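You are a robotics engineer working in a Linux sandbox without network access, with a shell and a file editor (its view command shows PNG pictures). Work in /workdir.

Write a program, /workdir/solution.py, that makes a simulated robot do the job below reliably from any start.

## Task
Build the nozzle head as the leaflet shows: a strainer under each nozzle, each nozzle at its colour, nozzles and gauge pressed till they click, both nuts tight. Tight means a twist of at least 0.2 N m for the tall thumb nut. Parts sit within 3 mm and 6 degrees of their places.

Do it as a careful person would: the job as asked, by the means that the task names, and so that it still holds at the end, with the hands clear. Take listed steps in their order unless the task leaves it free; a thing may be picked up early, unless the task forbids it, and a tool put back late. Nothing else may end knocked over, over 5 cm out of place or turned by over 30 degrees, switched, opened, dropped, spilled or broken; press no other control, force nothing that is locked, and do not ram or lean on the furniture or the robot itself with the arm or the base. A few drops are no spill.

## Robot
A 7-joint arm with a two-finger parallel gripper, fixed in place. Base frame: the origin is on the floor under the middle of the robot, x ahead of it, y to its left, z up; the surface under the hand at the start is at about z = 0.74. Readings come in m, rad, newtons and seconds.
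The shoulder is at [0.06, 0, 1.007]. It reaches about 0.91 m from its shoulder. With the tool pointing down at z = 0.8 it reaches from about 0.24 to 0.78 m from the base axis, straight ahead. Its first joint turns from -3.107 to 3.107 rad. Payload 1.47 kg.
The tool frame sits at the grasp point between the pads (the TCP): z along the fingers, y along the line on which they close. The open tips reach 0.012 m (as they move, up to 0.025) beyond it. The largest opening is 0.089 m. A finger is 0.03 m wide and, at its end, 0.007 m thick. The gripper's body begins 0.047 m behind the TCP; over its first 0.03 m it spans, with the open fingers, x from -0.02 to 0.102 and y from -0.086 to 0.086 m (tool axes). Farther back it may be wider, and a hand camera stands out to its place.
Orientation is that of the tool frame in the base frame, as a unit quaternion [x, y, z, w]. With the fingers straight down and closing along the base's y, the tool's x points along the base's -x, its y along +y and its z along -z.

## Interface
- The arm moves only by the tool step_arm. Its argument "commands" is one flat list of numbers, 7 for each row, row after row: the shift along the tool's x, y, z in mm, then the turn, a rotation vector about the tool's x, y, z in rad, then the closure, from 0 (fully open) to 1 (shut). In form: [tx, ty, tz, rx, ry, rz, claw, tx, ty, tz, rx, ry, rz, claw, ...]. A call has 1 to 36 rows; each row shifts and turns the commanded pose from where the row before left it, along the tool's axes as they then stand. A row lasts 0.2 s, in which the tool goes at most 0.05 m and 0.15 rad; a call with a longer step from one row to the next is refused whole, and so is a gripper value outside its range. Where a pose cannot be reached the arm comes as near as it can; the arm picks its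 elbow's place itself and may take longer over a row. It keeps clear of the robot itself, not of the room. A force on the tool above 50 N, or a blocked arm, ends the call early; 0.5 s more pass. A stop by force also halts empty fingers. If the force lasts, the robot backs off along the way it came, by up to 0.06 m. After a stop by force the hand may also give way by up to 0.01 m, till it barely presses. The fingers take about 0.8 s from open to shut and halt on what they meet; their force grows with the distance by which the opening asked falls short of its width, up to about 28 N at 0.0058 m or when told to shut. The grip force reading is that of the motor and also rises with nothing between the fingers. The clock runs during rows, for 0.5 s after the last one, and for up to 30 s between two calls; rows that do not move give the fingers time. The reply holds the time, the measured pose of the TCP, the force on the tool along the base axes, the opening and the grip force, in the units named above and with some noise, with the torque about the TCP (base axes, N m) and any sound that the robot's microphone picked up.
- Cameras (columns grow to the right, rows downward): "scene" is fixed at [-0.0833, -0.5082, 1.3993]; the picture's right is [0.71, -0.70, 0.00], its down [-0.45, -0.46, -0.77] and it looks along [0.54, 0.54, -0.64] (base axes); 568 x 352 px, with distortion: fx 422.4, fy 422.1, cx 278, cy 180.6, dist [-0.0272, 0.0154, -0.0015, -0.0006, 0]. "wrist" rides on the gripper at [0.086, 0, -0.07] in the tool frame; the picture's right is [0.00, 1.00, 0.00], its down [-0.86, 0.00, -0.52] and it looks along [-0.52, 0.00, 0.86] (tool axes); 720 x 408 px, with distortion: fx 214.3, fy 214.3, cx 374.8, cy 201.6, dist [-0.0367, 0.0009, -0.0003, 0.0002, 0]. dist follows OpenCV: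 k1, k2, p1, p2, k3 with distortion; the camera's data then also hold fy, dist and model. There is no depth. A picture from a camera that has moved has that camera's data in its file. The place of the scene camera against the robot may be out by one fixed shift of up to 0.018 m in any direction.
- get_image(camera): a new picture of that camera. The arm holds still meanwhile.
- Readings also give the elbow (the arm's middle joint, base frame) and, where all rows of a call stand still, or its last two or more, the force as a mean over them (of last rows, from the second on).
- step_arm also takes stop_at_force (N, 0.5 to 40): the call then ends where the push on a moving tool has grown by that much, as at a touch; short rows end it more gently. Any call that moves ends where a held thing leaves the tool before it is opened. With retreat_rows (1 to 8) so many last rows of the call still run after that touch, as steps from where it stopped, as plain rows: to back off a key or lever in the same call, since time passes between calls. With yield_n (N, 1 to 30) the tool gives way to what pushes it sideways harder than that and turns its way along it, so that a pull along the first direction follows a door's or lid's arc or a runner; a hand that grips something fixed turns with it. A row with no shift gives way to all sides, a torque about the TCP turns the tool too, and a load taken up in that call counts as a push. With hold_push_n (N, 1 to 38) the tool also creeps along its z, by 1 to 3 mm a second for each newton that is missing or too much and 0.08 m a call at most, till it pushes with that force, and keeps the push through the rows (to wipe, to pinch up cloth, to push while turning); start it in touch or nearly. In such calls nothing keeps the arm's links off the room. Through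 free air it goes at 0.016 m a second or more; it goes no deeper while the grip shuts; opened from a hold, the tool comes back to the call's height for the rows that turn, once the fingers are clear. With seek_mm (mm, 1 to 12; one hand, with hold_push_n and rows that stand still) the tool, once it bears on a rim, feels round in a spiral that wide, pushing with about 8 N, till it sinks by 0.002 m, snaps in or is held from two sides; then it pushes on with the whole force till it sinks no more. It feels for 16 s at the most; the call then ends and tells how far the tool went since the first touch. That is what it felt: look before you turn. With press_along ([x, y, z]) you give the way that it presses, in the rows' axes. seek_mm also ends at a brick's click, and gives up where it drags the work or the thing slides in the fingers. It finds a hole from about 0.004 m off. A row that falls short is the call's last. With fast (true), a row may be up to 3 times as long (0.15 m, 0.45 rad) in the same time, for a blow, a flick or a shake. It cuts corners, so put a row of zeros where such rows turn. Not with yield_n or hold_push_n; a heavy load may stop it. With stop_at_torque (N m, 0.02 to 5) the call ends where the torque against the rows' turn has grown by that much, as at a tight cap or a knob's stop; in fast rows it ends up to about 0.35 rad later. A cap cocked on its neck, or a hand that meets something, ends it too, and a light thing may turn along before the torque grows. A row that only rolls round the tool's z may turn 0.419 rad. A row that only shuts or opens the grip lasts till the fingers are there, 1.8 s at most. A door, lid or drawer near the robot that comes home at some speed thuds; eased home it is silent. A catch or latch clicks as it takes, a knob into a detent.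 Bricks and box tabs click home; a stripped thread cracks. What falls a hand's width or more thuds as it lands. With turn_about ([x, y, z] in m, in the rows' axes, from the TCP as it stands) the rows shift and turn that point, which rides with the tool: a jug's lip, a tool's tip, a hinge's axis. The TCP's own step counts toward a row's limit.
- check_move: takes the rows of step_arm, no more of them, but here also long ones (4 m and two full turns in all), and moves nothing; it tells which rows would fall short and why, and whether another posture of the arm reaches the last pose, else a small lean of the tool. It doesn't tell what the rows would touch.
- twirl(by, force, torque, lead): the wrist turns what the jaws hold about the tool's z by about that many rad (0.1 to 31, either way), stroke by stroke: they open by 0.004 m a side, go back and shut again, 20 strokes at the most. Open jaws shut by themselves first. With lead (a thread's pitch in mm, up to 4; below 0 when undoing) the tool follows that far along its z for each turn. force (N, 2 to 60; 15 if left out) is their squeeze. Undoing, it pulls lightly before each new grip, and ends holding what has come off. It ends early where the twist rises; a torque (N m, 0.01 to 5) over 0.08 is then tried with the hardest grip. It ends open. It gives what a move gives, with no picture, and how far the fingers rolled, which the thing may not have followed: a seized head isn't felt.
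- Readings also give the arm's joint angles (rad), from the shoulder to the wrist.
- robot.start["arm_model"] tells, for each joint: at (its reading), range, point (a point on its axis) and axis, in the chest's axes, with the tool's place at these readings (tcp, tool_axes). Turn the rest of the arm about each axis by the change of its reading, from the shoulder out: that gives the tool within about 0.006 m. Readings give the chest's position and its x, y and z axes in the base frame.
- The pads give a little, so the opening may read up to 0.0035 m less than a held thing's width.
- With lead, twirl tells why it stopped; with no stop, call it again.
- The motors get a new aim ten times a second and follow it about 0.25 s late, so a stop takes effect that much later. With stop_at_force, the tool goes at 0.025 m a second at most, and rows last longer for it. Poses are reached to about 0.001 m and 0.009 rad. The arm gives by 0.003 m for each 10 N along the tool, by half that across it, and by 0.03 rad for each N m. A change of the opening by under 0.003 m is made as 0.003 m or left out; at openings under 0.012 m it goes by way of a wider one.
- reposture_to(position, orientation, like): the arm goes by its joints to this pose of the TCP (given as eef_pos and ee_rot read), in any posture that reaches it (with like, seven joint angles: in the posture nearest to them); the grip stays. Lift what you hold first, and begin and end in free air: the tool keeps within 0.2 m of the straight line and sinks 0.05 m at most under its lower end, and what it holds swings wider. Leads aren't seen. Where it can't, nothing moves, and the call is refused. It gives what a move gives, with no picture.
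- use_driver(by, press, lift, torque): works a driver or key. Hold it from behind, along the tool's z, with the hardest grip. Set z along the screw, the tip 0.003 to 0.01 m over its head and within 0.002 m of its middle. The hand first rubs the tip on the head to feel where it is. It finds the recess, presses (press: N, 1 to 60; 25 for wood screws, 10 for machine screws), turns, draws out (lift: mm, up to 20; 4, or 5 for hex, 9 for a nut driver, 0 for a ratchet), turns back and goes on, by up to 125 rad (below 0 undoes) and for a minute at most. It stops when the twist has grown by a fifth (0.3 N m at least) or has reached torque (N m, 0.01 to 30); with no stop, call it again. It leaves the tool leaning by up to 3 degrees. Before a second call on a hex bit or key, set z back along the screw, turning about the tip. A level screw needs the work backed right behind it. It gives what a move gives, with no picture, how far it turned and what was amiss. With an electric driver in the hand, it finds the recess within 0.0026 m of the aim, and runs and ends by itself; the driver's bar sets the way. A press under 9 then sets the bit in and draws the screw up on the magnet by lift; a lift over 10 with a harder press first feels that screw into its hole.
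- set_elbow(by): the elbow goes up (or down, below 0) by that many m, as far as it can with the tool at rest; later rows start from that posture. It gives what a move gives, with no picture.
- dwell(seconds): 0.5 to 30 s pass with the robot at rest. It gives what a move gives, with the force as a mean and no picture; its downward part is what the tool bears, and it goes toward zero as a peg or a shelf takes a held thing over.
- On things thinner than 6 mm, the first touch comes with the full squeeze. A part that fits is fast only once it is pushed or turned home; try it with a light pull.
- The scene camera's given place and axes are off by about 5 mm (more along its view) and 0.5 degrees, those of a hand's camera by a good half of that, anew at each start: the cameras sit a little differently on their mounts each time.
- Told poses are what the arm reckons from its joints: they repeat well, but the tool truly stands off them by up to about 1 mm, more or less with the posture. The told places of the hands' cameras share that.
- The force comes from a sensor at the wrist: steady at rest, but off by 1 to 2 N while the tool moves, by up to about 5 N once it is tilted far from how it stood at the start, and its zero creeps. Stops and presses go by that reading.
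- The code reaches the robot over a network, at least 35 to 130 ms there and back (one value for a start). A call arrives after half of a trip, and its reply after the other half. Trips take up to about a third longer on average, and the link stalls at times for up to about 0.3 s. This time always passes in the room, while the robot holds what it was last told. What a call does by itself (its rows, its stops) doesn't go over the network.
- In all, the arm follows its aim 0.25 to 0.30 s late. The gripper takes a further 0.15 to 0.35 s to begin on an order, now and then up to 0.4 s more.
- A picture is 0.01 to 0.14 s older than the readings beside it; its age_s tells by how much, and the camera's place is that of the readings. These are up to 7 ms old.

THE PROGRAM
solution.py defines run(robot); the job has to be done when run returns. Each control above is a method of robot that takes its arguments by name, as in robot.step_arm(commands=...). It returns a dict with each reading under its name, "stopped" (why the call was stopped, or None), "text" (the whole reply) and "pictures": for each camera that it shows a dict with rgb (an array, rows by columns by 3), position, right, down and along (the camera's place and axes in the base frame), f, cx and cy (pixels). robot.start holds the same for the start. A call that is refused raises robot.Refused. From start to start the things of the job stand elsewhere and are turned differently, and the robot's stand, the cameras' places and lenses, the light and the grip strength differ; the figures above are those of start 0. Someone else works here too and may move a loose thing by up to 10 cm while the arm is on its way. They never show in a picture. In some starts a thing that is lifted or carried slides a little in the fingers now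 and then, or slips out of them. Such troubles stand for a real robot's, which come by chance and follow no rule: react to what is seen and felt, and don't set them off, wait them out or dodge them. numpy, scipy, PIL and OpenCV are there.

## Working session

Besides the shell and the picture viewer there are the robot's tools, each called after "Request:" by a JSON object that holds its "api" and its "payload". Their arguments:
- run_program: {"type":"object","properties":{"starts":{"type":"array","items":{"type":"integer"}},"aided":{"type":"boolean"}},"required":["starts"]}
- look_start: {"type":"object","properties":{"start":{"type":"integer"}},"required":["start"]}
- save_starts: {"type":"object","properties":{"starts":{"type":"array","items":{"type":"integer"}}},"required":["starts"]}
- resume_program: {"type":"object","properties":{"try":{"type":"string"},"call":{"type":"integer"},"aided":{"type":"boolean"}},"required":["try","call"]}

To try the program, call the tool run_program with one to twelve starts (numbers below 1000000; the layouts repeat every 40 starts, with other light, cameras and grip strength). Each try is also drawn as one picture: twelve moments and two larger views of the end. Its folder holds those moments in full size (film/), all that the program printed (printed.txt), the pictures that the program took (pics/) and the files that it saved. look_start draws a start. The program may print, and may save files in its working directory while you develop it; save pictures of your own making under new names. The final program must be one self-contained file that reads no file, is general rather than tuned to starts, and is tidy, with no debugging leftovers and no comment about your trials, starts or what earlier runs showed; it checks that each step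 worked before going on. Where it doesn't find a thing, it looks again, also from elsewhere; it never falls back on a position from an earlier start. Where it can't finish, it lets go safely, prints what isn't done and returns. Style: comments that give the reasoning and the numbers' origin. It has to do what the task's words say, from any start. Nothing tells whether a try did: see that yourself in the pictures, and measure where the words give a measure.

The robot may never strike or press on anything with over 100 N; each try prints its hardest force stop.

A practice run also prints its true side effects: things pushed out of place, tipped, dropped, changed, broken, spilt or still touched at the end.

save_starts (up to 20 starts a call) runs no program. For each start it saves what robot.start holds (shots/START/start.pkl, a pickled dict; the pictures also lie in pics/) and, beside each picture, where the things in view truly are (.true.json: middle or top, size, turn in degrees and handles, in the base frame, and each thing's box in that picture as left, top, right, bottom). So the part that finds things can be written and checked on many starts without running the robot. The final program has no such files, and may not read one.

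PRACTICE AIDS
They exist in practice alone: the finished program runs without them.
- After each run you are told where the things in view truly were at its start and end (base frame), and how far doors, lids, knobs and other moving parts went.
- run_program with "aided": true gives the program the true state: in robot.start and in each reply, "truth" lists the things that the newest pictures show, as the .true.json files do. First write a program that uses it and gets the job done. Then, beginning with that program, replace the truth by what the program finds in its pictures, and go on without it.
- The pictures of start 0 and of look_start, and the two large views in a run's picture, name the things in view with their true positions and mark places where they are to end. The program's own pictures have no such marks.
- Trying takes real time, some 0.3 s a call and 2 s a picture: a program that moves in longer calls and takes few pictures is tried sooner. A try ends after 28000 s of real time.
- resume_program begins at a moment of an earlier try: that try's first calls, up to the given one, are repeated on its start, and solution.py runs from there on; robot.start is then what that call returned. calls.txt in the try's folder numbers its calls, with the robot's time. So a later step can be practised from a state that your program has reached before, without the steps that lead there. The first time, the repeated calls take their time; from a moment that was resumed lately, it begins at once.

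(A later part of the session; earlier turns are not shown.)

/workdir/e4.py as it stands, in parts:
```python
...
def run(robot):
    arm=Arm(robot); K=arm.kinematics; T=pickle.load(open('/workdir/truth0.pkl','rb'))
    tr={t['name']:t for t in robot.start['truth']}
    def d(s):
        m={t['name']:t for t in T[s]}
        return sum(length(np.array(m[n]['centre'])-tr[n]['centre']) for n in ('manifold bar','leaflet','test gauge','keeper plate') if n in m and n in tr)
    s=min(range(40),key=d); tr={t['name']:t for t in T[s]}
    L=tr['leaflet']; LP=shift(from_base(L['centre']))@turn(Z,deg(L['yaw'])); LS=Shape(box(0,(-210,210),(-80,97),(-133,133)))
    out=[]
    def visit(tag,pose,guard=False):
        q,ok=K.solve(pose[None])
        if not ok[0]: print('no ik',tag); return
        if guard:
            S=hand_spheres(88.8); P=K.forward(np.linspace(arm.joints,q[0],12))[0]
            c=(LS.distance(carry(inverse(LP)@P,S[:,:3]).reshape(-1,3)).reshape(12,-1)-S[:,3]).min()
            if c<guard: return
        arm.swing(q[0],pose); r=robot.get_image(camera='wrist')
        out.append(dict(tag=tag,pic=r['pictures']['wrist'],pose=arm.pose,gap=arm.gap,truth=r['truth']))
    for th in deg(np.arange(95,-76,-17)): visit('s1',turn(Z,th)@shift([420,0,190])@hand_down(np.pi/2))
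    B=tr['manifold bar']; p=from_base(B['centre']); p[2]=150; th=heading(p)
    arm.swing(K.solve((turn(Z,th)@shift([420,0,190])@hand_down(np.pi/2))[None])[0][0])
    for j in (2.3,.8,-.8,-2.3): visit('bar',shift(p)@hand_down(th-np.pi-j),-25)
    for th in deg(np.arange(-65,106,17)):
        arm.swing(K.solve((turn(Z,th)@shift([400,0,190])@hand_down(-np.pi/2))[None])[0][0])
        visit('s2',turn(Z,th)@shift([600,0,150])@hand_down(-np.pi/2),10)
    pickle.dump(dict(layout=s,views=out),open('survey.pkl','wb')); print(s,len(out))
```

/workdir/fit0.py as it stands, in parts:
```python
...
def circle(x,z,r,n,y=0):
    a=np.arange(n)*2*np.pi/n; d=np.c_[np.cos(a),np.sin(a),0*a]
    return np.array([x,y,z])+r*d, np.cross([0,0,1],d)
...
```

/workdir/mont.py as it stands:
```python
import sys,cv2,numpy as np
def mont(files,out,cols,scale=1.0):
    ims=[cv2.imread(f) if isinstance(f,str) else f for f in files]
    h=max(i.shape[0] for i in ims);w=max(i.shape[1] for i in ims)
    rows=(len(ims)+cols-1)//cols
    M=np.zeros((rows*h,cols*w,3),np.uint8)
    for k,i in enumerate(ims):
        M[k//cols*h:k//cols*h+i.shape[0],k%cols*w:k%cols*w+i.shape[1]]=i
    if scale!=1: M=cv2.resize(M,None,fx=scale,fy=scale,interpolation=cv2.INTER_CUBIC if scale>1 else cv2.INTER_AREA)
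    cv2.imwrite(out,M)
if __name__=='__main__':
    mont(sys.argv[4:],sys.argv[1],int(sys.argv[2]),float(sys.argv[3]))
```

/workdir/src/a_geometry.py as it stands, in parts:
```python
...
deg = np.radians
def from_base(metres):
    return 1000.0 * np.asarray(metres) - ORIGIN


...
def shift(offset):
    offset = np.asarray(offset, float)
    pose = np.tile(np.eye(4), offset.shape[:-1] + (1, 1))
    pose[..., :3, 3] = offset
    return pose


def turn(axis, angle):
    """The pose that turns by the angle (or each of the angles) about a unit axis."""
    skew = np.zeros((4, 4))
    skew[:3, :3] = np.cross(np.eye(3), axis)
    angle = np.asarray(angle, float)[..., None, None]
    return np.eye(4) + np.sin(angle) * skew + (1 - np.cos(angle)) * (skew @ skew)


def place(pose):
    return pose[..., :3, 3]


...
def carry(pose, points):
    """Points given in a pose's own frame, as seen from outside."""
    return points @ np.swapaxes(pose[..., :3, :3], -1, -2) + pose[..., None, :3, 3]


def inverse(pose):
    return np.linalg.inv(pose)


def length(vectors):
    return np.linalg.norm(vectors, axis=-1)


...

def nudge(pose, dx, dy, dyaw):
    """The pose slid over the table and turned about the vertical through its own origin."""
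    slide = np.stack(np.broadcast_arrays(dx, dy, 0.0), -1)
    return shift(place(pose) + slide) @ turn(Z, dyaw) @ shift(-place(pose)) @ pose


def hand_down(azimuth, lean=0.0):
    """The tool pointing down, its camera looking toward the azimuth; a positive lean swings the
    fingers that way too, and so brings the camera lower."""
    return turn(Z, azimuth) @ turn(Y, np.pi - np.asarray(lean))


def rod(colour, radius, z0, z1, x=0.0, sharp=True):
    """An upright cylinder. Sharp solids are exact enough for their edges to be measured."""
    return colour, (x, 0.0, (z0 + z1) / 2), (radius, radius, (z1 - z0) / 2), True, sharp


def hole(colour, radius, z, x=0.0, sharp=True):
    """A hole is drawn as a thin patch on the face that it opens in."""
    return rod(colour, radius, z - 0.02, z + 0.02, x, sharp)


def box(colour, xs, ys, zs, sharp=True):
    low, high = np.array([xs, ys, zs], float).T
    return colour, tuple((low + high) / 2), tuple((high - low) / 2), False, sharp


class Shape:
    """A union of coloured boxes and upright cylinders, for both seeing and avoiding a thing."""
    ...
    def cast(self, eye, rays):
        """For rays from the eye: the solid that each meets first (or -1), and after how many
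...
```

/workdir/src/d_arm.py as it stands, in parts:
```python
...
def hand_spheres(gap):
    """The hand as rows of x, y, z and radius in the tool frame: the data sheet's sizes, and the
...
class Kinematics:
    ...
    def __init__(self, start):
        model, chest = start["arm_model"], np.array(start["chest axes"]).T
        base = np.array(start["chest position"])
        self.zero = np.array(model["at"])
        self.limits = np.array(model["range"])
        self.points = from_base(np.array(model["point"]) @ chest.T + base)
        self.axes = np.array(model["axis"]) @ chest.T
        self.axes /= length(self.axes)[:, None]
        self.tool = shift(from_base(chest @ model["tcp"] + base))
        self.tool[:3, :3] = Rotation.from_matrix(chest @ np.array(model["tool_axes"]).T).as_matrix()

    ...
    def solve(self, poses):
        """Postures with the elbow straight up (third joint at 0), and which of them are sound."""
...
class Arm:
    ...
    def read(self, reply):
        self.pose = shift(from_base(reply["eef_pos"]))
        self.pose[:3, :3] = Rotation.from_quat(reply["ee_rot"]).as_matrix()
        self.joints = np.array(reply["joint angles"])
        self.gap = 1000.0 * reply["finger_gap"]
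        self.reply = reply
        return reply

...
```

View /workdir/v/a.png

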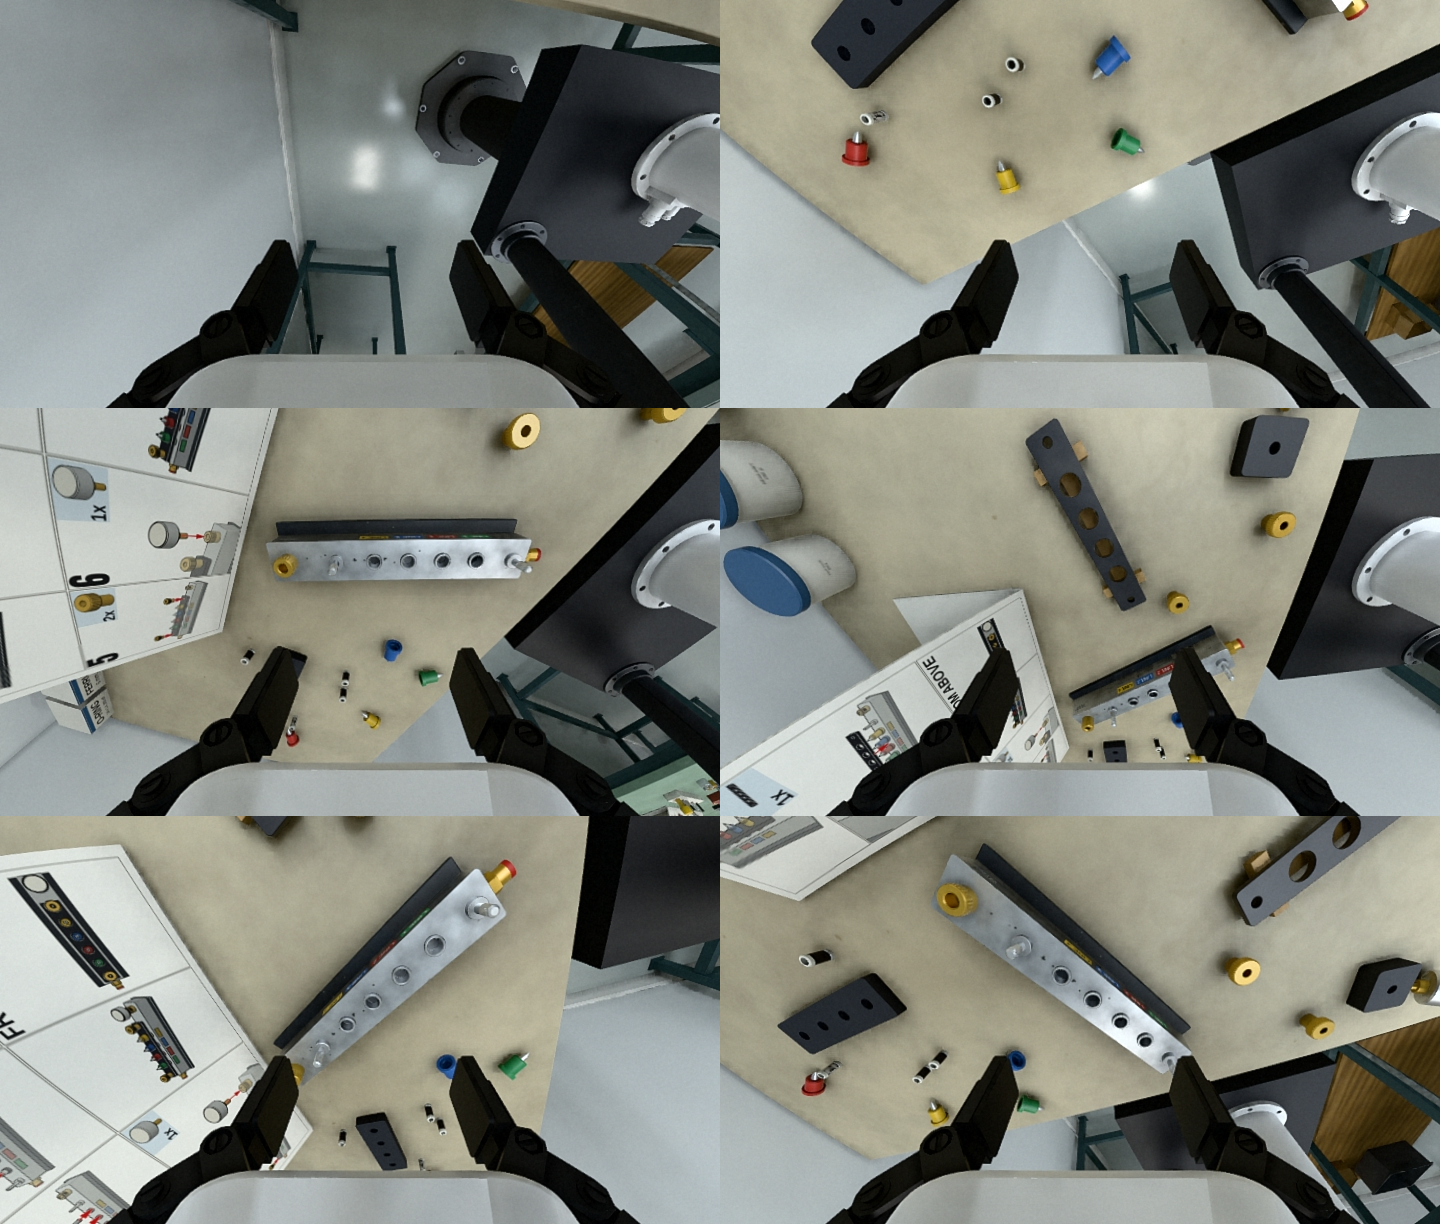

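```bash
cd /workdir && python3 - <<'E'
s=open('src/a_geometry.py').read()
a=s.index('def nudge'); b=s.index('def hand_down')
s=s[:a]+'''def nudge(pivot, dx, dy, dyaw):
    """A slide over the table, with a turn about the vertical through the pivot."""
    slide = np.stack(np.broadcast_arrays(dx, dy, 0.0), -1)
    return shift(pivot + slide) @ turn(Z, dyaw) @ shift(-pivot)


'''+s[b:]
a=s.index('def hole'); b=s.index('def box')
s=s[:a]+'''def disc(colour, radius, z, x=0.0, sharp=True):
    """A thin patch on a face, such as a hole's mouth. Of two, the smaller one shows."""
    return rod(colour, radius, z - 0.1 / radius, z + 0.1 / radius, x, sharp)


'''+s[b:]
open('src/a_geometry.py','w').write(s)
E
cat > src/b_things.py <<'E'

# ----------------------------------------------------------------------------------------------
# The things of the job. All sizes were measured in close, calibrated pictures of the hand camera.
# ----------------------------------------------------------------------------------------------

TABLE, DARK, GREY, WHITE, RED, GREEN, BLUE, YELLOW, ANY = range(9)
NOZZLE_COLOURS = {"red": RED, "green": GREEN, "blue": BLUE, "yellow": YELLOW}

# The bar's frame: on the table, midway between the ports, x toward the gauge's socket.
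PORTS = (-54.0, -18.0, 18.0, 54.0)
STUDS = (-94.0, 94.0)
SOCKET = 146.0
LABEL_Y, LABEL_Z = -22.0, 29.5
BAR = Shape(
    box(DARK, (-110, 162), (-36, 36), (0, 8)),
    box(GREY, (-110, 162), (-22, 22), (8, 42)),
    box(ANY, (-110, 162), (-22.1, 22.1), (8, 41), sharp=False),  # shaded sides, with the labels
    box(YELLOW, (-126, -110), (-8, 8), (17, 33), sharp=False),
    box(RED, (-132, -126), (-7, 7), (18, 32), sharp=False),
    rod(YELLOW, 10.1, 42, 59, SOCKET), disc(DARK, 4.6, 59, SOCKET),
    *(solid for x in PORTS for solid in (rod(GREY, 8.3, 42, 46.2, x, sharp=False),
                                         disc(WHITE, 8.3, 46.2, x), disc(DARK, 6.25, 46.2, x))),
    *(solid for x in STUDS for solid in (rod(ANY, 7.5, 42, 48, x, sharp=False),
                                         rod(ANY, 4, 48, 73, x, sharp=False))))
PLATE = Shape(box(DARK, (-106, 106), (-18, 18), (0, 8)),
              *(disc(TABLE, 10.75, 8, x) for x in PORTS), *(disc(ANY, 4.5, 8, x) for x in STUDS))
LEAFLET = Shape(box(WHITE, (-210, 210), (0, 3), (0, 297)))

# Round parts stand on their frame's origin, the way up in which they are fitted.
STRAINER = Shape(rod(WHITE, 5.8, 0, 4), rod(DARK, 5.7, 4, 22), rod(WHITE, 5.8, 22, 26), disc(DARK, 3.7, 26))
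NUT = Shape(rod(YELLOW, 8.3, 0, 15), rod(YELLOW, 13.2, 15, 26), disc(DARK, 4.2, 26), disc(DARK, 4.2, 0))
GAUGE = Shape(rod(YELLOW, 4, 0, 14), rod(YELLOW, 7, 14, 21), rod(GREY, 20, 21, 40), disc(WHITE, 18, 40))


def nozzle_shape(colour):
    return Shape(rod(colour, 13, 0, 5.5), rod(colour, 10, 5.5, 28.5), disc(ANY, 8.5, 0),
                 rod(GREY, 4, 28.5, 35), rod(GREY, 2.5, 35, 41))

E
cat > src/c_vision.py <<'E'

# ----------------------------------------------------------------------------------------------
# Seeing
# ----------------------------------------------------------------------------------------------

# A pixel's tone is log(R/G), log(B/G) and its log brightness, each less the table's, which takes
# out the camera's cast and exposure. For each colour: the ranges that its pixels were seen in.
TONES = np.array([
    [(-0.05, 0.06), (-0.10, 0.06), (-0.55, 0.30)],   # TABLE
    [(-0.60, 0.50), (-0.70, 0.70), (-9.00, -0.70)],  # DARK
    [(-0.20, 0.04), (0.11, 0.50), (-0.65, 9.00)],    # GREY
    [(-0.20, 0.04), (0.08, 0.50), (-0.10, 9.00)],    # WHITE
    [(0.55, 9.00), (-0.50, 0.60), (-1.90, 9.00)],    # RED
    [(-9.00, -0.42), (-0.70, 0.15), (-1.90, 9.00)],  # GREEN
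    [(-9.00, -0.15), (0.58, 9.00), (-1.90, 9.00)],   # BLUE
    [(-0.05, 0.45), (-9.00, -0.33), (-1.60, 9.00)],  # YELLOW
])
TONE_FADE = np.array([0.08, 0.08, 0.30])  # beyond a range, membership fades over this much
# Typical RGB against the table's; only the direction of the change across an edge is used.
SWATCHES = np.array([(1, 1, 1), (0.25, 0.28, 0.38), (0.95, 1.05, 1.35), (1.3, 1.4, 1.7), (1.1, 0.3, 0.3),
                     (0.25, 0.7, 0.45), (0.2, 0.5, 1.2), (1.2, 0.95, 0.35), (1, 1, 1)])


def tone_of(rgb):
    logs = np.log(rgb.astype(np.float32) + 4)  # the 4 keeps grain in the blacks from looking coloured
    return np.stack([logs[..., 0] - logs[..., 1], logs[..., 2] - logs[..., 1], logs.mean(-1)], -1)


def sample(image, pixels):
    """The image at any array of pixel positions; 0 outside it."""
    flat = np.clip(pixels, -9, 9999).astype(np.float32).reshape(-1, pixels.shape[-2], 2)
    values = cv2.remap(image, flat, None, cv2.INTER_LINEAR)
    return values.reshape(pixels.shape[:-1] + image.shape[2:]).astype(np.float32)


class Camera:
    """What all pictures of the hand camera share: its true seat on the mount, and the table's hue."""

    def __init__(self, pictures):
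        self.mount = np.eye(4)
        # The table is the yellowest of the large areas: start among the pixels with least blue
        # and move to the nearest peak of hues.
        tones = np.concatenate([tone_of(p["rgb"][:230:4, ::4]).reshape(-1, 3) for p in pictures])
        hues = tones[tones[:, 2] > 4.3, :2]
        self.table_hue = np.median(hues[hues[:, 1] < np.percentile(hues[:, 1], 25)], 0)
        for _ in range(10):
            self.table_hue = hues[length(hues - self.table_hue) < 0.05].mean(0)
        self.table_light = np.median(tones[length(tones[:, :2] - self.table_hue) < 0.04, 2])


class View:
    """One picture, undistorted and split into colours. `blind` holds spheres that block the view."""

    def __init__(self, camera, picture, blind):
        self.camera = camera
        self.lens = np.array([[picture["f"], 0, picture["cx"]], [0, picture["fy"], picture["cy"]], [0, 0, 1.0]])
        self.told = shift(from_base(picture["position"]))
        self.told[:3, :3] = np.array([picture["right"], picture["down"], picture["along"]]).T
        height, width = picture["rgb"].shape[:2]
        maps = cv2.initUndistortRectifyMap(self.lens, np.array(picture["dist"]), None, self.lens,
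                                           (width, height), cv2.CV_32FC1)
        self.rgb = cv2.remap(picture["rgb"], *maps, cv2.INTER_CUBIC)

        self.clear = np.zeros((height, width), np.uint8)
        self.clear[2:-2, 2:-2] = 255
        for *centre, radius in blind:
            local = carry(inverse(self.pose), np.array([centre]))[0]
            if local[2] > radius + 10:
                ball = centre + (radius + 2.5) * BALL
                cv2.fillConvexPoly(self.clear, cv2.convexHull(self.project(ball).astype(np.int32)), 0)

        tone = tone_of(self.rgb)
        tone[..., :2] -= camera.table_hue
        on_table = (length(tone[..., :2]) < 0.04) & (np.abs(tone[..., 2] - camera.table_light) < 0.5)
        tone[..., 2] -= np.median(tone[on_table, 2]) if on_table.mean() > 0.05 else camera.table_light
        self.colours = []
        for ranges in TONES.astype(np.float32):
            beyond = np.maximum(ranges[:, 0] - tone, tone - ranges[:, 1]) / TONE_FADE.astype(np.float32)
            beyond = np.maximum(np.maximum(beyond[..., 0], beyond[..., 1]), beyond[..., 2])
            self.colours.append((255 * np.clip(1 - beyond, 0, 1)).astype(np.uint8))

    @property
    def pose(self):
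        return self.told @ self.camera.mount

    def project(self, points, mount=None):
        local = carry(inverse(self.pose if mount is None else self.told @ mount), points) @ self.lens.T
        return local[..., :2] / np.maximum(local[..., 2:], 1e-3)

    def sees(self, points):
        return sample(self.clear, self.project(points)) / 255

    def edges(self, shape, pose, reach):
        """Looks for the shape's visible colour edges within `reach` pixels of where they should be.
        Gives the shape's points, the picture's normals and pixels for them, and weights."""
        eye = place(inverse(pose) @ self.pose)
        points, tangents = shape.edges(eye, 1.5)
        across = np.cross(points - eye, tangents)
        across *= 0.5 / length(across)[:, None]
        before, after = (shape.cast(eye, points + side * across - eye)[0] for side in (-1, 1))
        colour = np.append(shape.colour, TABLE)
        keep = (colour[before] != colour[after]) & (colour[before] != ANY) & (colour[after] != ANY)
        keep &= shape.cast(eye, points - eye)[1] > 1 - 1.0 / length(points - eye)
        keep &= self.sees(carry(pose, points)) > 0.99
        if keep.sum() < 2:
            return np.zeros((0, 3)), np.zeros((0, 2)), np.zeros((0, 2)), np.zeros(0)
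        points, tangents, across = points[keep], tangents[keep], across[keep]
        change = SWATCHES[colour[after[keep]]] - SWATCHES[colour[before[keep]]]

        pixels = self.project(carry(pose, points))
        along = self.project(carry(pose, points + 0.1 * tangents)) - pixels
        along /= length(along)[:, None] + 1e-9
        normals = along[:, ::-1] * [1, -1]
        normals *= np.sign(((self.project(carry(pose, points + across)) - pixels) * normals).sum(1))[:, None]
        steps = np.arange(-reach - 1, reach + 1.01, 0.5)
        line = pixels[:, None] + steps[:, None] * normals[:, None]
        profile = sum(sample(self.rgb, line + k * along[:, None]) for k in (-1, 0, 1)) / 3
        slope = ((profile[:, 2:] - profile[:, :-2]) * (change / length(change)[:, None])[:, None]).sum(2)
        left, middle, right, steps = slope[:, :-2], slope[:, 1:-1], slope[:, 2:], steps[2:-2]
        peaks = np.where((middle >= left) & (middle > right), middle, 0)
        best = np.arange(len(points)), (peaks * np.exp(-0.5 * (steps / reach) ** 2)).argmax(1)
        bend = np.minimum(left[best] - 2 * middle[best] + right[best], -1e-6)
        offsets = steps[best[1]] + np.clip(0.25 * (left[best] - right[best]) / bend, -0.5, 0.5)
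        # Grain alone gives slopes of a few grey levels a pixel; a clean edge gives 30 and more.
        return points, normals, pixels + offsets[:, None] * normals, np.clip((peaks[best] - 6) / 24, 0, 1)


BALL = np.array([d / length(np.array(d)) for d in itertools.product((-1, 0, 1), repeat=3) if any(d)])


def refine(shape, pose, views, calibrate=False, reaches=(4, 3, 2, 1.5, 1.5)):
    """Slides and turns a thing on the table until its edges lie on those in the pictures (robust
    Gauss-Newton). With calibrate, the camera's seat is fitted too. Gives the pose and the share
    of the edges that were found within a pixel."""
    camera, pivot = views[0].camera, carry(pose, shape.middle[None])[0]
    spread = np.array([5, 5, 0.05] + ([4, 4, 4, 0.01, 0.01, 0.01] if calibrate else []))
    first_mount, values = camera.mount, np.zeros(len(spread))

    def unpack(values):
        seat = np.eye(4)
        if calibrate:
            seat[:3, 3], seat[:3, :3] = values[3:6], Rotation.from_rotvec(values[6:]).as_matrix()
        return nudge(pivot, *values[:3]) @ pose, first_mount @ seat

    def misses(values):
        moved, mount = unpack(values)
        return np.concatenate([((view.project(carry(moved, points), mount) - pixels) * normals).sum(1)
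                               for view, (points, normals, pixels, _) in zip(views, marks)])

    for reach in reaches:
        marks = [view.edges(shape, unpack(values)[0], reach) for view in views]
        strength, miss = np.concatenate([mark[3] for mark in marks]), misses(values)
        rates = np.array([(misses(values + 0.01 * unit) - miss) / 0.01 for unit in np.diag(spread)]).T
        step = np.zeros(len(spread))
        for softness in reach * np.array([2, 1, 0.5, 0.3, 0.3, 0.3, 0.3]):
            weights = strength / (1 + ((miss + rates @ step) / softness) ** 2) ** 2
            step = np.linalg.solve((rates.T * weights) @ rates + np.eye(len(spread)),
                                   -(rates.T * weights) @ miss - values / spread)
        values = values + step * spread
        camera.mount = unpack(values)[1]
    found = (strength > 0.2) & (np.abs(misses(values)) < 1)
    return unpack(values)[0], found.sum() / max(len(found), 50)

E
cat > dev.py <<'E'
import pickle,glob,time
src=''.join(open(f).read() for f in sorted(glob.glob('/workdir/src/[a-f]_*.py')))
exec(compile(src,'all','exec'))
from mont import mont
T0=pickle.load(open('/workdir/truth0.pkl','rb'))
def blind(pose,gap):
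    S=hand_spheres(gap); return np.c_[carry(pose,S[:,:3]),S[:,3]]
def load(s,run='016'):
    D=pickle.load(open(f'/workdir/runs/{run}_start{s}/survey.pkl','rb'))['views']
    cam=Camera([d['pic'] for d in D if d['tag']=='s1'])
    V=[View(cam,d['pic'],blind(d['pose'],d['gap'])) for d in D]
    for v,d in zip(V,D): v.tag=d['tag']
    return cam,V
def tpose(t,shape=None):
    R=turn(Z,deg(t['yaw']))@turn(Y,deg(t['tilt'])); c=from_base(t['centre'])
    if 'manifold' in t['name']: c[2]=0; return shift(c)@R@shift([-17,0,0])
    return shift(c)@R@shift(-shape.middle)
def draw_edges(v,shape,pose,sc=2,reach=1.5):
    im=cv2.resize(v.rgb[...,::-1],None,fx=sc,fy=sc,interpolation=cv2.INTER_CUBIC)
    P,n,q,w=v.edges(shape,pose,reach); u=v.project(carry(pose,P))
    for a,b,ww,nn in zip(u,q,w,n): cv2.circle(im,tuple(int(k) for k in (a+.5)*sc),1,(0,255,0) if ww>0.2 and abs((a-b)@nn)<.6 else (0,0,255),-1)
    lo=np.maximum(u.min(0)-15,0)*sc; hi=(u.max(0)+15)*sc
    return im[int(lo[1]):int(hi[1]),int(lo[0]):int(hi[0])]
E
cat > t6.py <<'E'
from dev import *
out={}
for s in (19,20,26,35):
    t=time.time(); cam,V=load(s); B=[v for v in V if v.tag=='bar']; t1=time.time()
    P=tpose([t for t in T0[s] if 'manifold' in t['name']][0])
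    Q,f=refine(BAR,P,B,True,(8,6,4,3,2,1.5,1.5))
    print(s,len(B),cam.table_hue.round(2),round(f,2),place(cam.mount).round(2),(Rotation.from_matrix(cam.mount[:3,:3]).as_rotvec()*1e3).round(1),(place(Q)-place(P)).round(2),round(t1-t,1),round(time.time()-t1,1))
    print('   single',[(place(refine(BAR,Q,[v])[0])-place(Q))[:2].round(2).tolist() for v in B])
    out[s]=(cam.mount,Q)
    if s==26: mont([draw_edges(v,BAR,Q) for v in B],'v/a.png',2); cv2.imwrite('v/b.png',B[0].rgb[...,::-1]//2+B[0].clear[...,None]//2)
pickle.dump(out,open('cal.pkl','wb'))
E
python3 t6.py
```

```text
19 4 [ 0.08 -0.18] 0.67 [1.19 2.68 0.23] [ 5.6 -0.6 -1.1] [-0.34 -0.02  0.  ] 3.1 0.8
   single [[-0.28, -0.09], [0.13, 0.07], [-0.02, -0.03], [0.03, 0.01]]
20 4 [-0.   -0.18] 0.88 [-0.98  4.54 -0.8 ] [-0.7  0.6  1. ] [-0.93 -0.9   0.  ] 3.2 0.8
   single [[-0.13, 0.05], [0.03, 0.2], [0.26, -0.42], [0.07, -0.04]]
26 4 [ 0.02 -0.14] 0.82 [ 0.89  0.37 -5.68] [ 3.9  0.3 -0.8] [0.55 0.92 0.  ] 2.4 0.8
   single [[-0.09, -0.1], [-0.02, -0.02], [0.02, 0.07], [0.05, 0.04]]
35 4 [ 0.1  -0.25] 0.84 [-0.29 -1.28  3.85] [-1.4 -0.7 -0.6] [0.42 0.46 0.  ] 2.4 0.8
   single [[0.07, 0.12], [0.17, 0.05], [-0.15, -0.01], [-0.19, -0.07]]
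```

View /workdir/v/a.png

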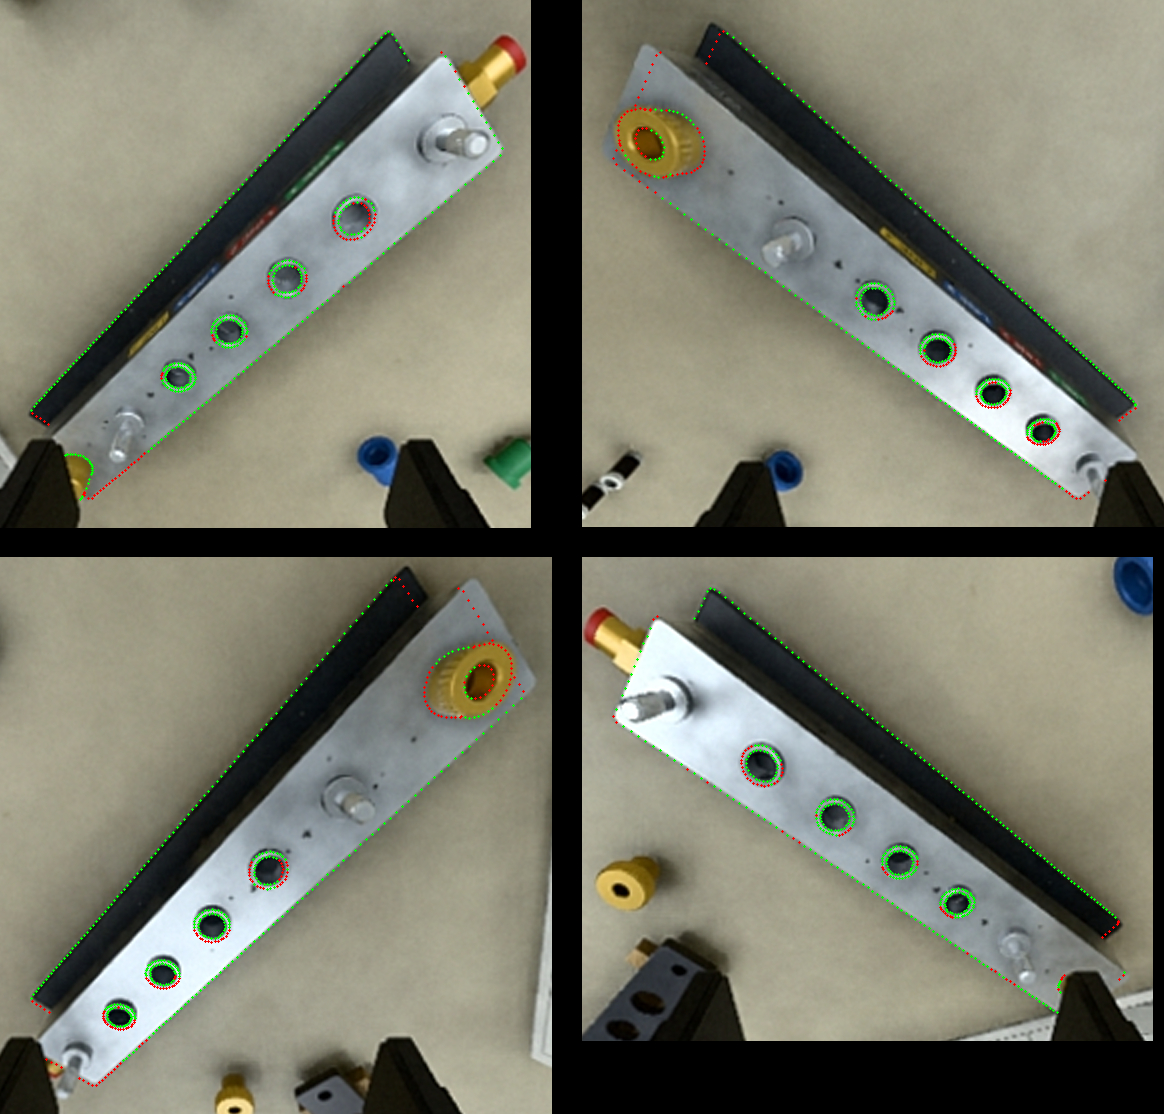

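View /workdir/v/b.png

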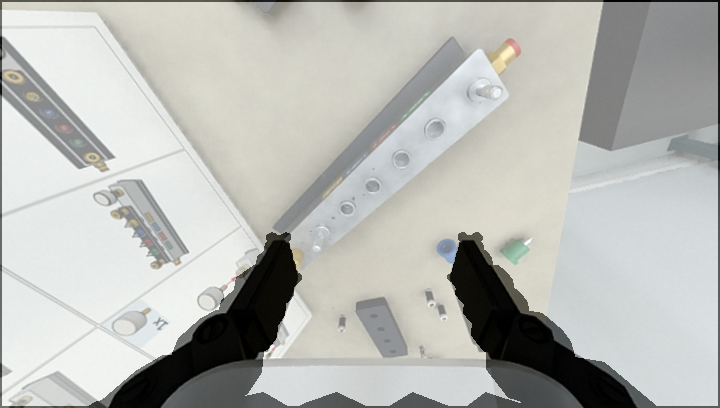

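```bash
cd /workdir && sed -i 's/        self.clear\[2:-2, 2:-2\] = 255/        self.clear[2:int(0.85 * height), 2:-2] = 255  # the gripper'"'"'s body fills the last rows/' src/c_vision.py && cat > t7.py <<'E'
from dev import *
C=pickle.load(open('cal.pkl','rb')); DS=[]
for s in C:
    cam,V=load(s); cam.mount,Q=C[s]; 
    near=sorted([v for v in V if v.tag!='bar'],key=lambda v:-v.sees(carry(Q,np.array([[-100,0,40],[0,0,40],[150,0,40.]]))).sum()+length(place(v.pose)-place(Q))/1000)[:2]
    DS.append((cam,[v for v in V if v.tag=='bar']+near,Q))
D=dict(x0=-110,x1=166,bx0=-110,bx1=166,bw=36,zb=8,w=22,zt=42,zc=46.2,ri=6.25,ro=8.3,sx=146,sz=59,sR=10.3,sr=4.6,p=36)
def mk(d):
    g=type('o',(),d)
    return Shape(box(DARK,(g.bx0,g.bx1),(-g.bw,g.bw),(0,g.zb)),box(GREY,(g.x0,g.x1),(-g.w,g.w),(8,g.zt)),box(ANY,(g.x0-.1,g.x1+.1),(-g.w-.1,g.w+.1),(8,g.zt-1),False),
    box(YELLOW,(-126,-110),(-8,8),(17,33),False),rod(YELLOW,g.sR,42,g.sz,g.sx),disc(DARK,g.sr,g.sz,g.sx),
    *(q for x in np.array([-1.5,-.5,.5,1.5])*g.p for q in (rod(GREY,g.ro,42,g.zc,x,False),disc(WHITE,g.ro,g.zc,x),disc(DARK,g.ri,g.zc,x))),
    *(q for x in STUDS for q in (rod(ANY,7.5,42,48,x,False),rod(ANY,4,48,73,x,False))))
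def score(d,fit=False):
    S=mk(d); tot=0;n=0
    for i,(cam,V,Q) in enumerate(DS):
        if fit: Q,_=refine(S,Q,V,True,(2,1.5)); DS[i]=(cam,V,Q)
        for v in V:
            P,N,q,w=v.edges(S,Q,1.5); m=((v.project(carry(Q,P))-q)*N).sum(1); tot+=(w*np.exp(-(m/.6)**2)).sum(); n+=len(w)
    return tot/n
for rnd in range(3):
    print(round(score(D,True),4))
    for k in D:
        st=(.05 if k=='p' else .15 if k in('ri','ro','sr','sR') else .4)*(2 if rnd==0 else 1)
        xs=np.array([-2,-1,0,1,2])*st; ys=[score({**D,k:D[k]+x}) for x in xs]
        D[k]=round(D[k]+xs[np.argmax(ys)],2)
    print({k:float(v) for k,v in D.items()})
E
time python3 t7.py
```

```text
0.5435
{'x0': -110.0, 'x1': 166.0, 'bx0': -110.0, 'bx1': 165.2, 'bw': 36.0, 'zb': 6.4, 'w': 22.0, 'zt': 41.2, 'zc': 46.2, 'ri': 6.25, 'ro': 8.3, 'sx': 146.0, 'sz': 59.0, 'sR': 10.0, 'sr': 4.6, 'p': 36.1}
0.5887
{'x0': -110.0, 'x1': 166.0, 'bx0': -110.0, 'bx1': 166.0, 'bw': 36.0, 'zb': 6.4, 'w': 22.0, 'zt': 41.2, 'zc': 46.2, 'ri': 6.25, 'ro': 8.3, 'sx': 146.0, 'sz': 59.0, 'sR': 10.0, 'sr': 4.75, 'p': 36.05}
0.5915
{'x0': -110.0, 'x1': 166.0, 'bx0': -110.0, 'bx1': 166.0, 'bw': 36.0, 'zb': 6.4, 'w': 22.0, 'zt': 41.2, 'zc': 46.2, 'ri': 6.25, 'ro': 8.3, 'sx': 146.0, 'sz': 59.0, 'sR': 10.0, 'sr': 4.75, 'p': 36.05}
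real	2m20.211s
user	2m18.838s
sys	0m2.029s
```

```bash
cd /workdir && python3 - <<'E'
s=open('src/b_things.py').read()
s=s.replace('''    box(DARK, (-110, 162), (-36, 36), (0, 8)),
    box(GREY, (-110, 162), (-22, 22), (8, 42)),
    box(ANY, (-110, 162), (-22.1, 22.1), (8, 41), sharp=False),  # shaded sides, with the labels''','''    box(DARK, (-110, 166), (-36, 36), (0, 6.3)),
    box(GREY, (-110, 166), (-22, 22), (6.3, 41.3)),
    box(ANY, (-110.1, 166.1), (-22.1, 22.1), (6.3, 40.3), sharp=False),  # shaded sides, with the labels''')
s=s.replace("rod(YELLOW, 10.1, 42, 59, SOCKET), disc(DARK, 4.6, 59, SOCKET)","rod(YELLOW, 10, 41.3, 59, SOCKET), disc(DARK, 4.7, 59, SOCKET)").replace("8.3, 42, 46.2","8.3, 41.3, 46.2").replace("7.5, 42, 48","7.5, 41.3, 48")
open('src/b_things.py','w').write(s)
E
cat > t8.py <<'E'
from dev import *
C=pickle.load(open('cal.pkl','rb')); acc={}
for s in C:
    cam,V=load(s); cam.mount,Q=C[s]; Q,_=refine(BAR,Q,[v for v in V if v.tag=='bar'],True); C[s]=(cam.mount,Q)
    for v in V:
        tone=tone_of(v.rgb); tone[...,:2]-=cam.table_hue
        on=(length(tone[...,:2])<0.04)&(np.abs(tone[...,2]-cam.table_light)<0.5)
        tone[...,2]-=np.median(tone[on,2]) if on.mean()>.05 else cam.table_light
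        for t in T0[s]:
            n=t['name']; S={'thimble strainer':STRAINER,'tall thumb nut':NUT,'test gauge':GAUGE,'keeper plate':PLATE,'manifold bar':BAR}.get(n)
            if 'nozzle' in n: S=nozzle_shape(NOZZLE_COLOURS[n.split()[0]])
            if S is None: continue
            P=Q if S is BAR else tpose(t,S)
            if t['tilt']>5:
                if 'nozzle' in n: P=shift([0,0,12.9-P[2,3]])@shift(P[:3,2]*[1,1,0]*-0.7)@P
                else: continue
            c=carry(P,S.middle[None])
            if v.sees(c)[0]<1 or length(c[0]-place(v.pose))>380: continue
            u=v.project(c)[0]; r=int(S.radius*260/length(c[0]-place(v.pose))*1.5)
            xs,ys=np.meshgrid(np.arange(max(0,int(u[0])-r),min(720,int(u[0])+r)),np.arange(max(0,int(u[1])-r),min(408,int(u[1])+r)))
            M=inverse(P)@v.pose; rays=np.dstack([xs,ys,np.ones_like(xs)]).reshape(-1,3)@inverse(v.lens).T@M[:3,:3].T
            idx=S.cast(place(M),rays)[0].reshape(xs.shape); col=np.append(S.colour,TABLE)[idx]
            for k in np.unique(col):
                m=cv2.erode((col==k).astype(np.uint8),np.ones((2,2) if S is STRAINER else (3,3),np.uint8)).astype(bool)&(v.clear[ys,xs]>0)
                if k==TABLE and S.radius>50 and S is not PLATE: continue
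                if k==TABLE and S is PLATE: m&=idx>=0
                acc.setdefault((n if k or S is PLATE else 'around',int(k)),[]).append(tone[ys,xs][m])
pickle.dump(C,open('cal.pkl','wb'))
names='TABLE DARK GREY WHITE RED GREEN BLUE YELLOW ANY'.split()
for (n,k),a in sorted(acc.items(),key=lambda x:x[0][1]):
    a=np.concatenate(a)
    if len(a)>20 and k!=ANY: print(f'{names[k]:7}{n:17}{len(a):7}',*[np.percentile(a[:,j],[5,20,50,80,95]).round(2) for j in range(3)])
E
python3 t8.py
```

```text
TABLE  around            605036 [-0.02 -0.01  0.    0.01  0.02] [-0.07 -0.03 -0.01  0.02  0.04] [-0.62 -0.2  -0.04  0.06  0.13]
TABLE  keeper plate        9058 [0.02 0.11 0.2  0.25 0.34] [-1.26 -0.98 -0.68 -0.38 -0.04] [-2.77 -2.16 -1.48 -1.16 -0.85]
DARK   thimble strainer    5868 [-0.13 -0.04  0.    0.15  0.29] [-0.78 -0.49 -0.05  0.08  0.18] [-3.4  -2.86 -1.52 -0.41  0.13]
DARK   manifold bar       99185 [-0.39 -0.23 -0.14 -0.09 -0.04] [-0.24  0.04  0.16  0.21  0.26] [-2.53 -2.02 -1.51 -1.05 -0.72]
DARK   tall thumb nut      1279 [0.16 0.29 0.4  0.81 1.32] [-2.25 -1.95 -1.4  -0.42  0.18] [-3.35 -2.86 -2.11 -1.69 -0.76]
DARK   keeper plate       43525 [-0.16 -0.13 -0.09 -0.06  0.01] [-0.07  0.13  0.18  0.21  0.24] [-1.57 -1.32 -1.13 -0.87 -0.42]
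GREY   green nozzle         908 [-0.08 -0.07 -0.05 -0.02  0.01] [-0.07  0.02  0.12  0.17  0.19] [-0.57 -0.28  0.    0.33  0.48]
GREY   blue nozzle          529 [-0.09 -0.07 -0.06 -0.03  0.  ] [-0.01  0.07  0.13  0.16  0.19] [-0.51 -0.27 -0.1   0.02  0.33]
GREY   yellow nozzle        435 [-0.08 -0.07 -0.05 -0.03  0.01] [-0.06  0.06  0.13  0.15  0.17] [-0.49 -0.2  -0.    0.15  0.32]
GREY   manifold bar      250738 [-0.1  -0.09 -0.08 -0.07 -0.05] [0.14 0.16 0.18 0.19 0.21] [-0.24 -0.1   0.07  0.41  0.51]
GREY   test gauge          6213 [-0.06 -0.02 -0.    0.01  0.02] [-0.07 -0.03 -0.01  0.05  0.15] [-0.72 -0.36 -0.17 -0.08  0.17]
GREY   red nozzle           273 [-0.08 -0.06 -0.04 -0.02  0.01] [-0.    0.08  0.15  0.18  0.19] [-0.41 -0.2   0.07  0.37  0.51]
WHITE  thimble strainer    2657 [-0.07 -0.05 -0.04 -0.02  0.  ] [-0.04  0.04  0.09  0.12  0.13] [-1.18 -0.33  0.01  0.2   0.34]
WHITE  manifold bar         376 [-0.1  -0.09 -0.08 -0.07 -0.06] [0.16 0.17 0.18 0.19 0.23] [-0.18 -0.07  0.09  0.3   0.43]
WHITE  test gauge          8424 [-0.1  -0.09 -0.07 -0.06 -0.02] [0.14 0.14 0.15 0.16 0.17] [0.19 0.31 0.37 0.45 0.47]
RED    manifold bar        1280 [0.1  0.19 0.48 1.13 1.36] [-1.06 -0.81 -0.48 -0.24 -0.06] [-1.42 -1.08 -0.61 -0.26  0.22]
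RED    red nozzle          4623 [0.64 0.86 1.09 1.21 1.32] [-0.66 -0.37 -0.16 -0.02  0.1 ] [-1.5  -1.17 -0.92 -0.65 -0.37]
GREEN  green nozzle       15383 [-1.5  -1.22 -0.97 -0.63 -0.42] [-0.82 -0.52 -0.36 -0.22 -0.13] [-1.68 -1.21 -0.78 -0.49 -0.29]
BLUE   blue nozzle        13042 [-1.14 -0.89 -0.71 -0.48 -0.3 ] [0.46 0.6  0.67 0.71 0.75] [-1.5  -1.01 -0.66 -0.47 -0.3 ]
YELLOW yellow nozzle       7785 [0.1  0.12 0.13 0.14 0.16] [-1.98 -1.51 -1.22 -0.86 -0.58] [-1.12 -0.69 -0.42 -0.2  -0.03]
YELLOW manifold bar       14960 [0.04 0.11 0.15 0.17 0.19] [-1.37 -1.01 -0.76 -0.43 -0.19] [-1.05 -0.77 -0.48 -0.19  0.26]
YELLOW tall thumb nut     28856 [0.02 0.08 0.14 0.22 0.25] [-2.09 -1.52 -0.62 -0.24 -0.08] [-1.56 -1.01 -0.26  0.22  0.4 ]
YELLOW test gauge           124 [0.14 0.2  0.24 0.25 0.27] [-2.23 -2.   -1.68 -0.91 -0.47] [-1.84 -1.71 -1.57 -1.23 -0.91]
```

```bash
cd /workdir && cat > t9.py <<'E'
from dev import *
C=pickle.load(open('cal.pkl','rb')); ims=[]
for s,name,sel in ((20,'gauge',[0]),(26,'gauge',[0]),(26,'thimble',[0,3]),(35,'thimble',[0,1,2,3]),(20,'thimble',[0,3])):
    cam,V=load(s); cam.mount,Q=C[s]
    ts=[t for t in T0[s] if name in t['name'] and 'block' not in t['name']]
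    for i in sel:
        c=from_base(ts[i]['centre'])[None]; vs=sorted([v for v in V if v.sees(c)[0]>=1],key=lambda v:length(place(v.pose)-c[0]))[:5]
        row=[cv2.resize(cv2.getRectSubPix(v.rgb[...,::-1].copy(),(k:=64 if name=='gauge' else 40,k),tuple(v.project(c)[0])),(128,128),interpolation=cv2.INTER_CUBIC) for v in vs]
        ims+=row+[np.zeros((128,128,3),np.uint8)]*(5-len(row))
mont(ims,'v/a.png',10)
E
python3 t9.py
```

```text
(no output)
```

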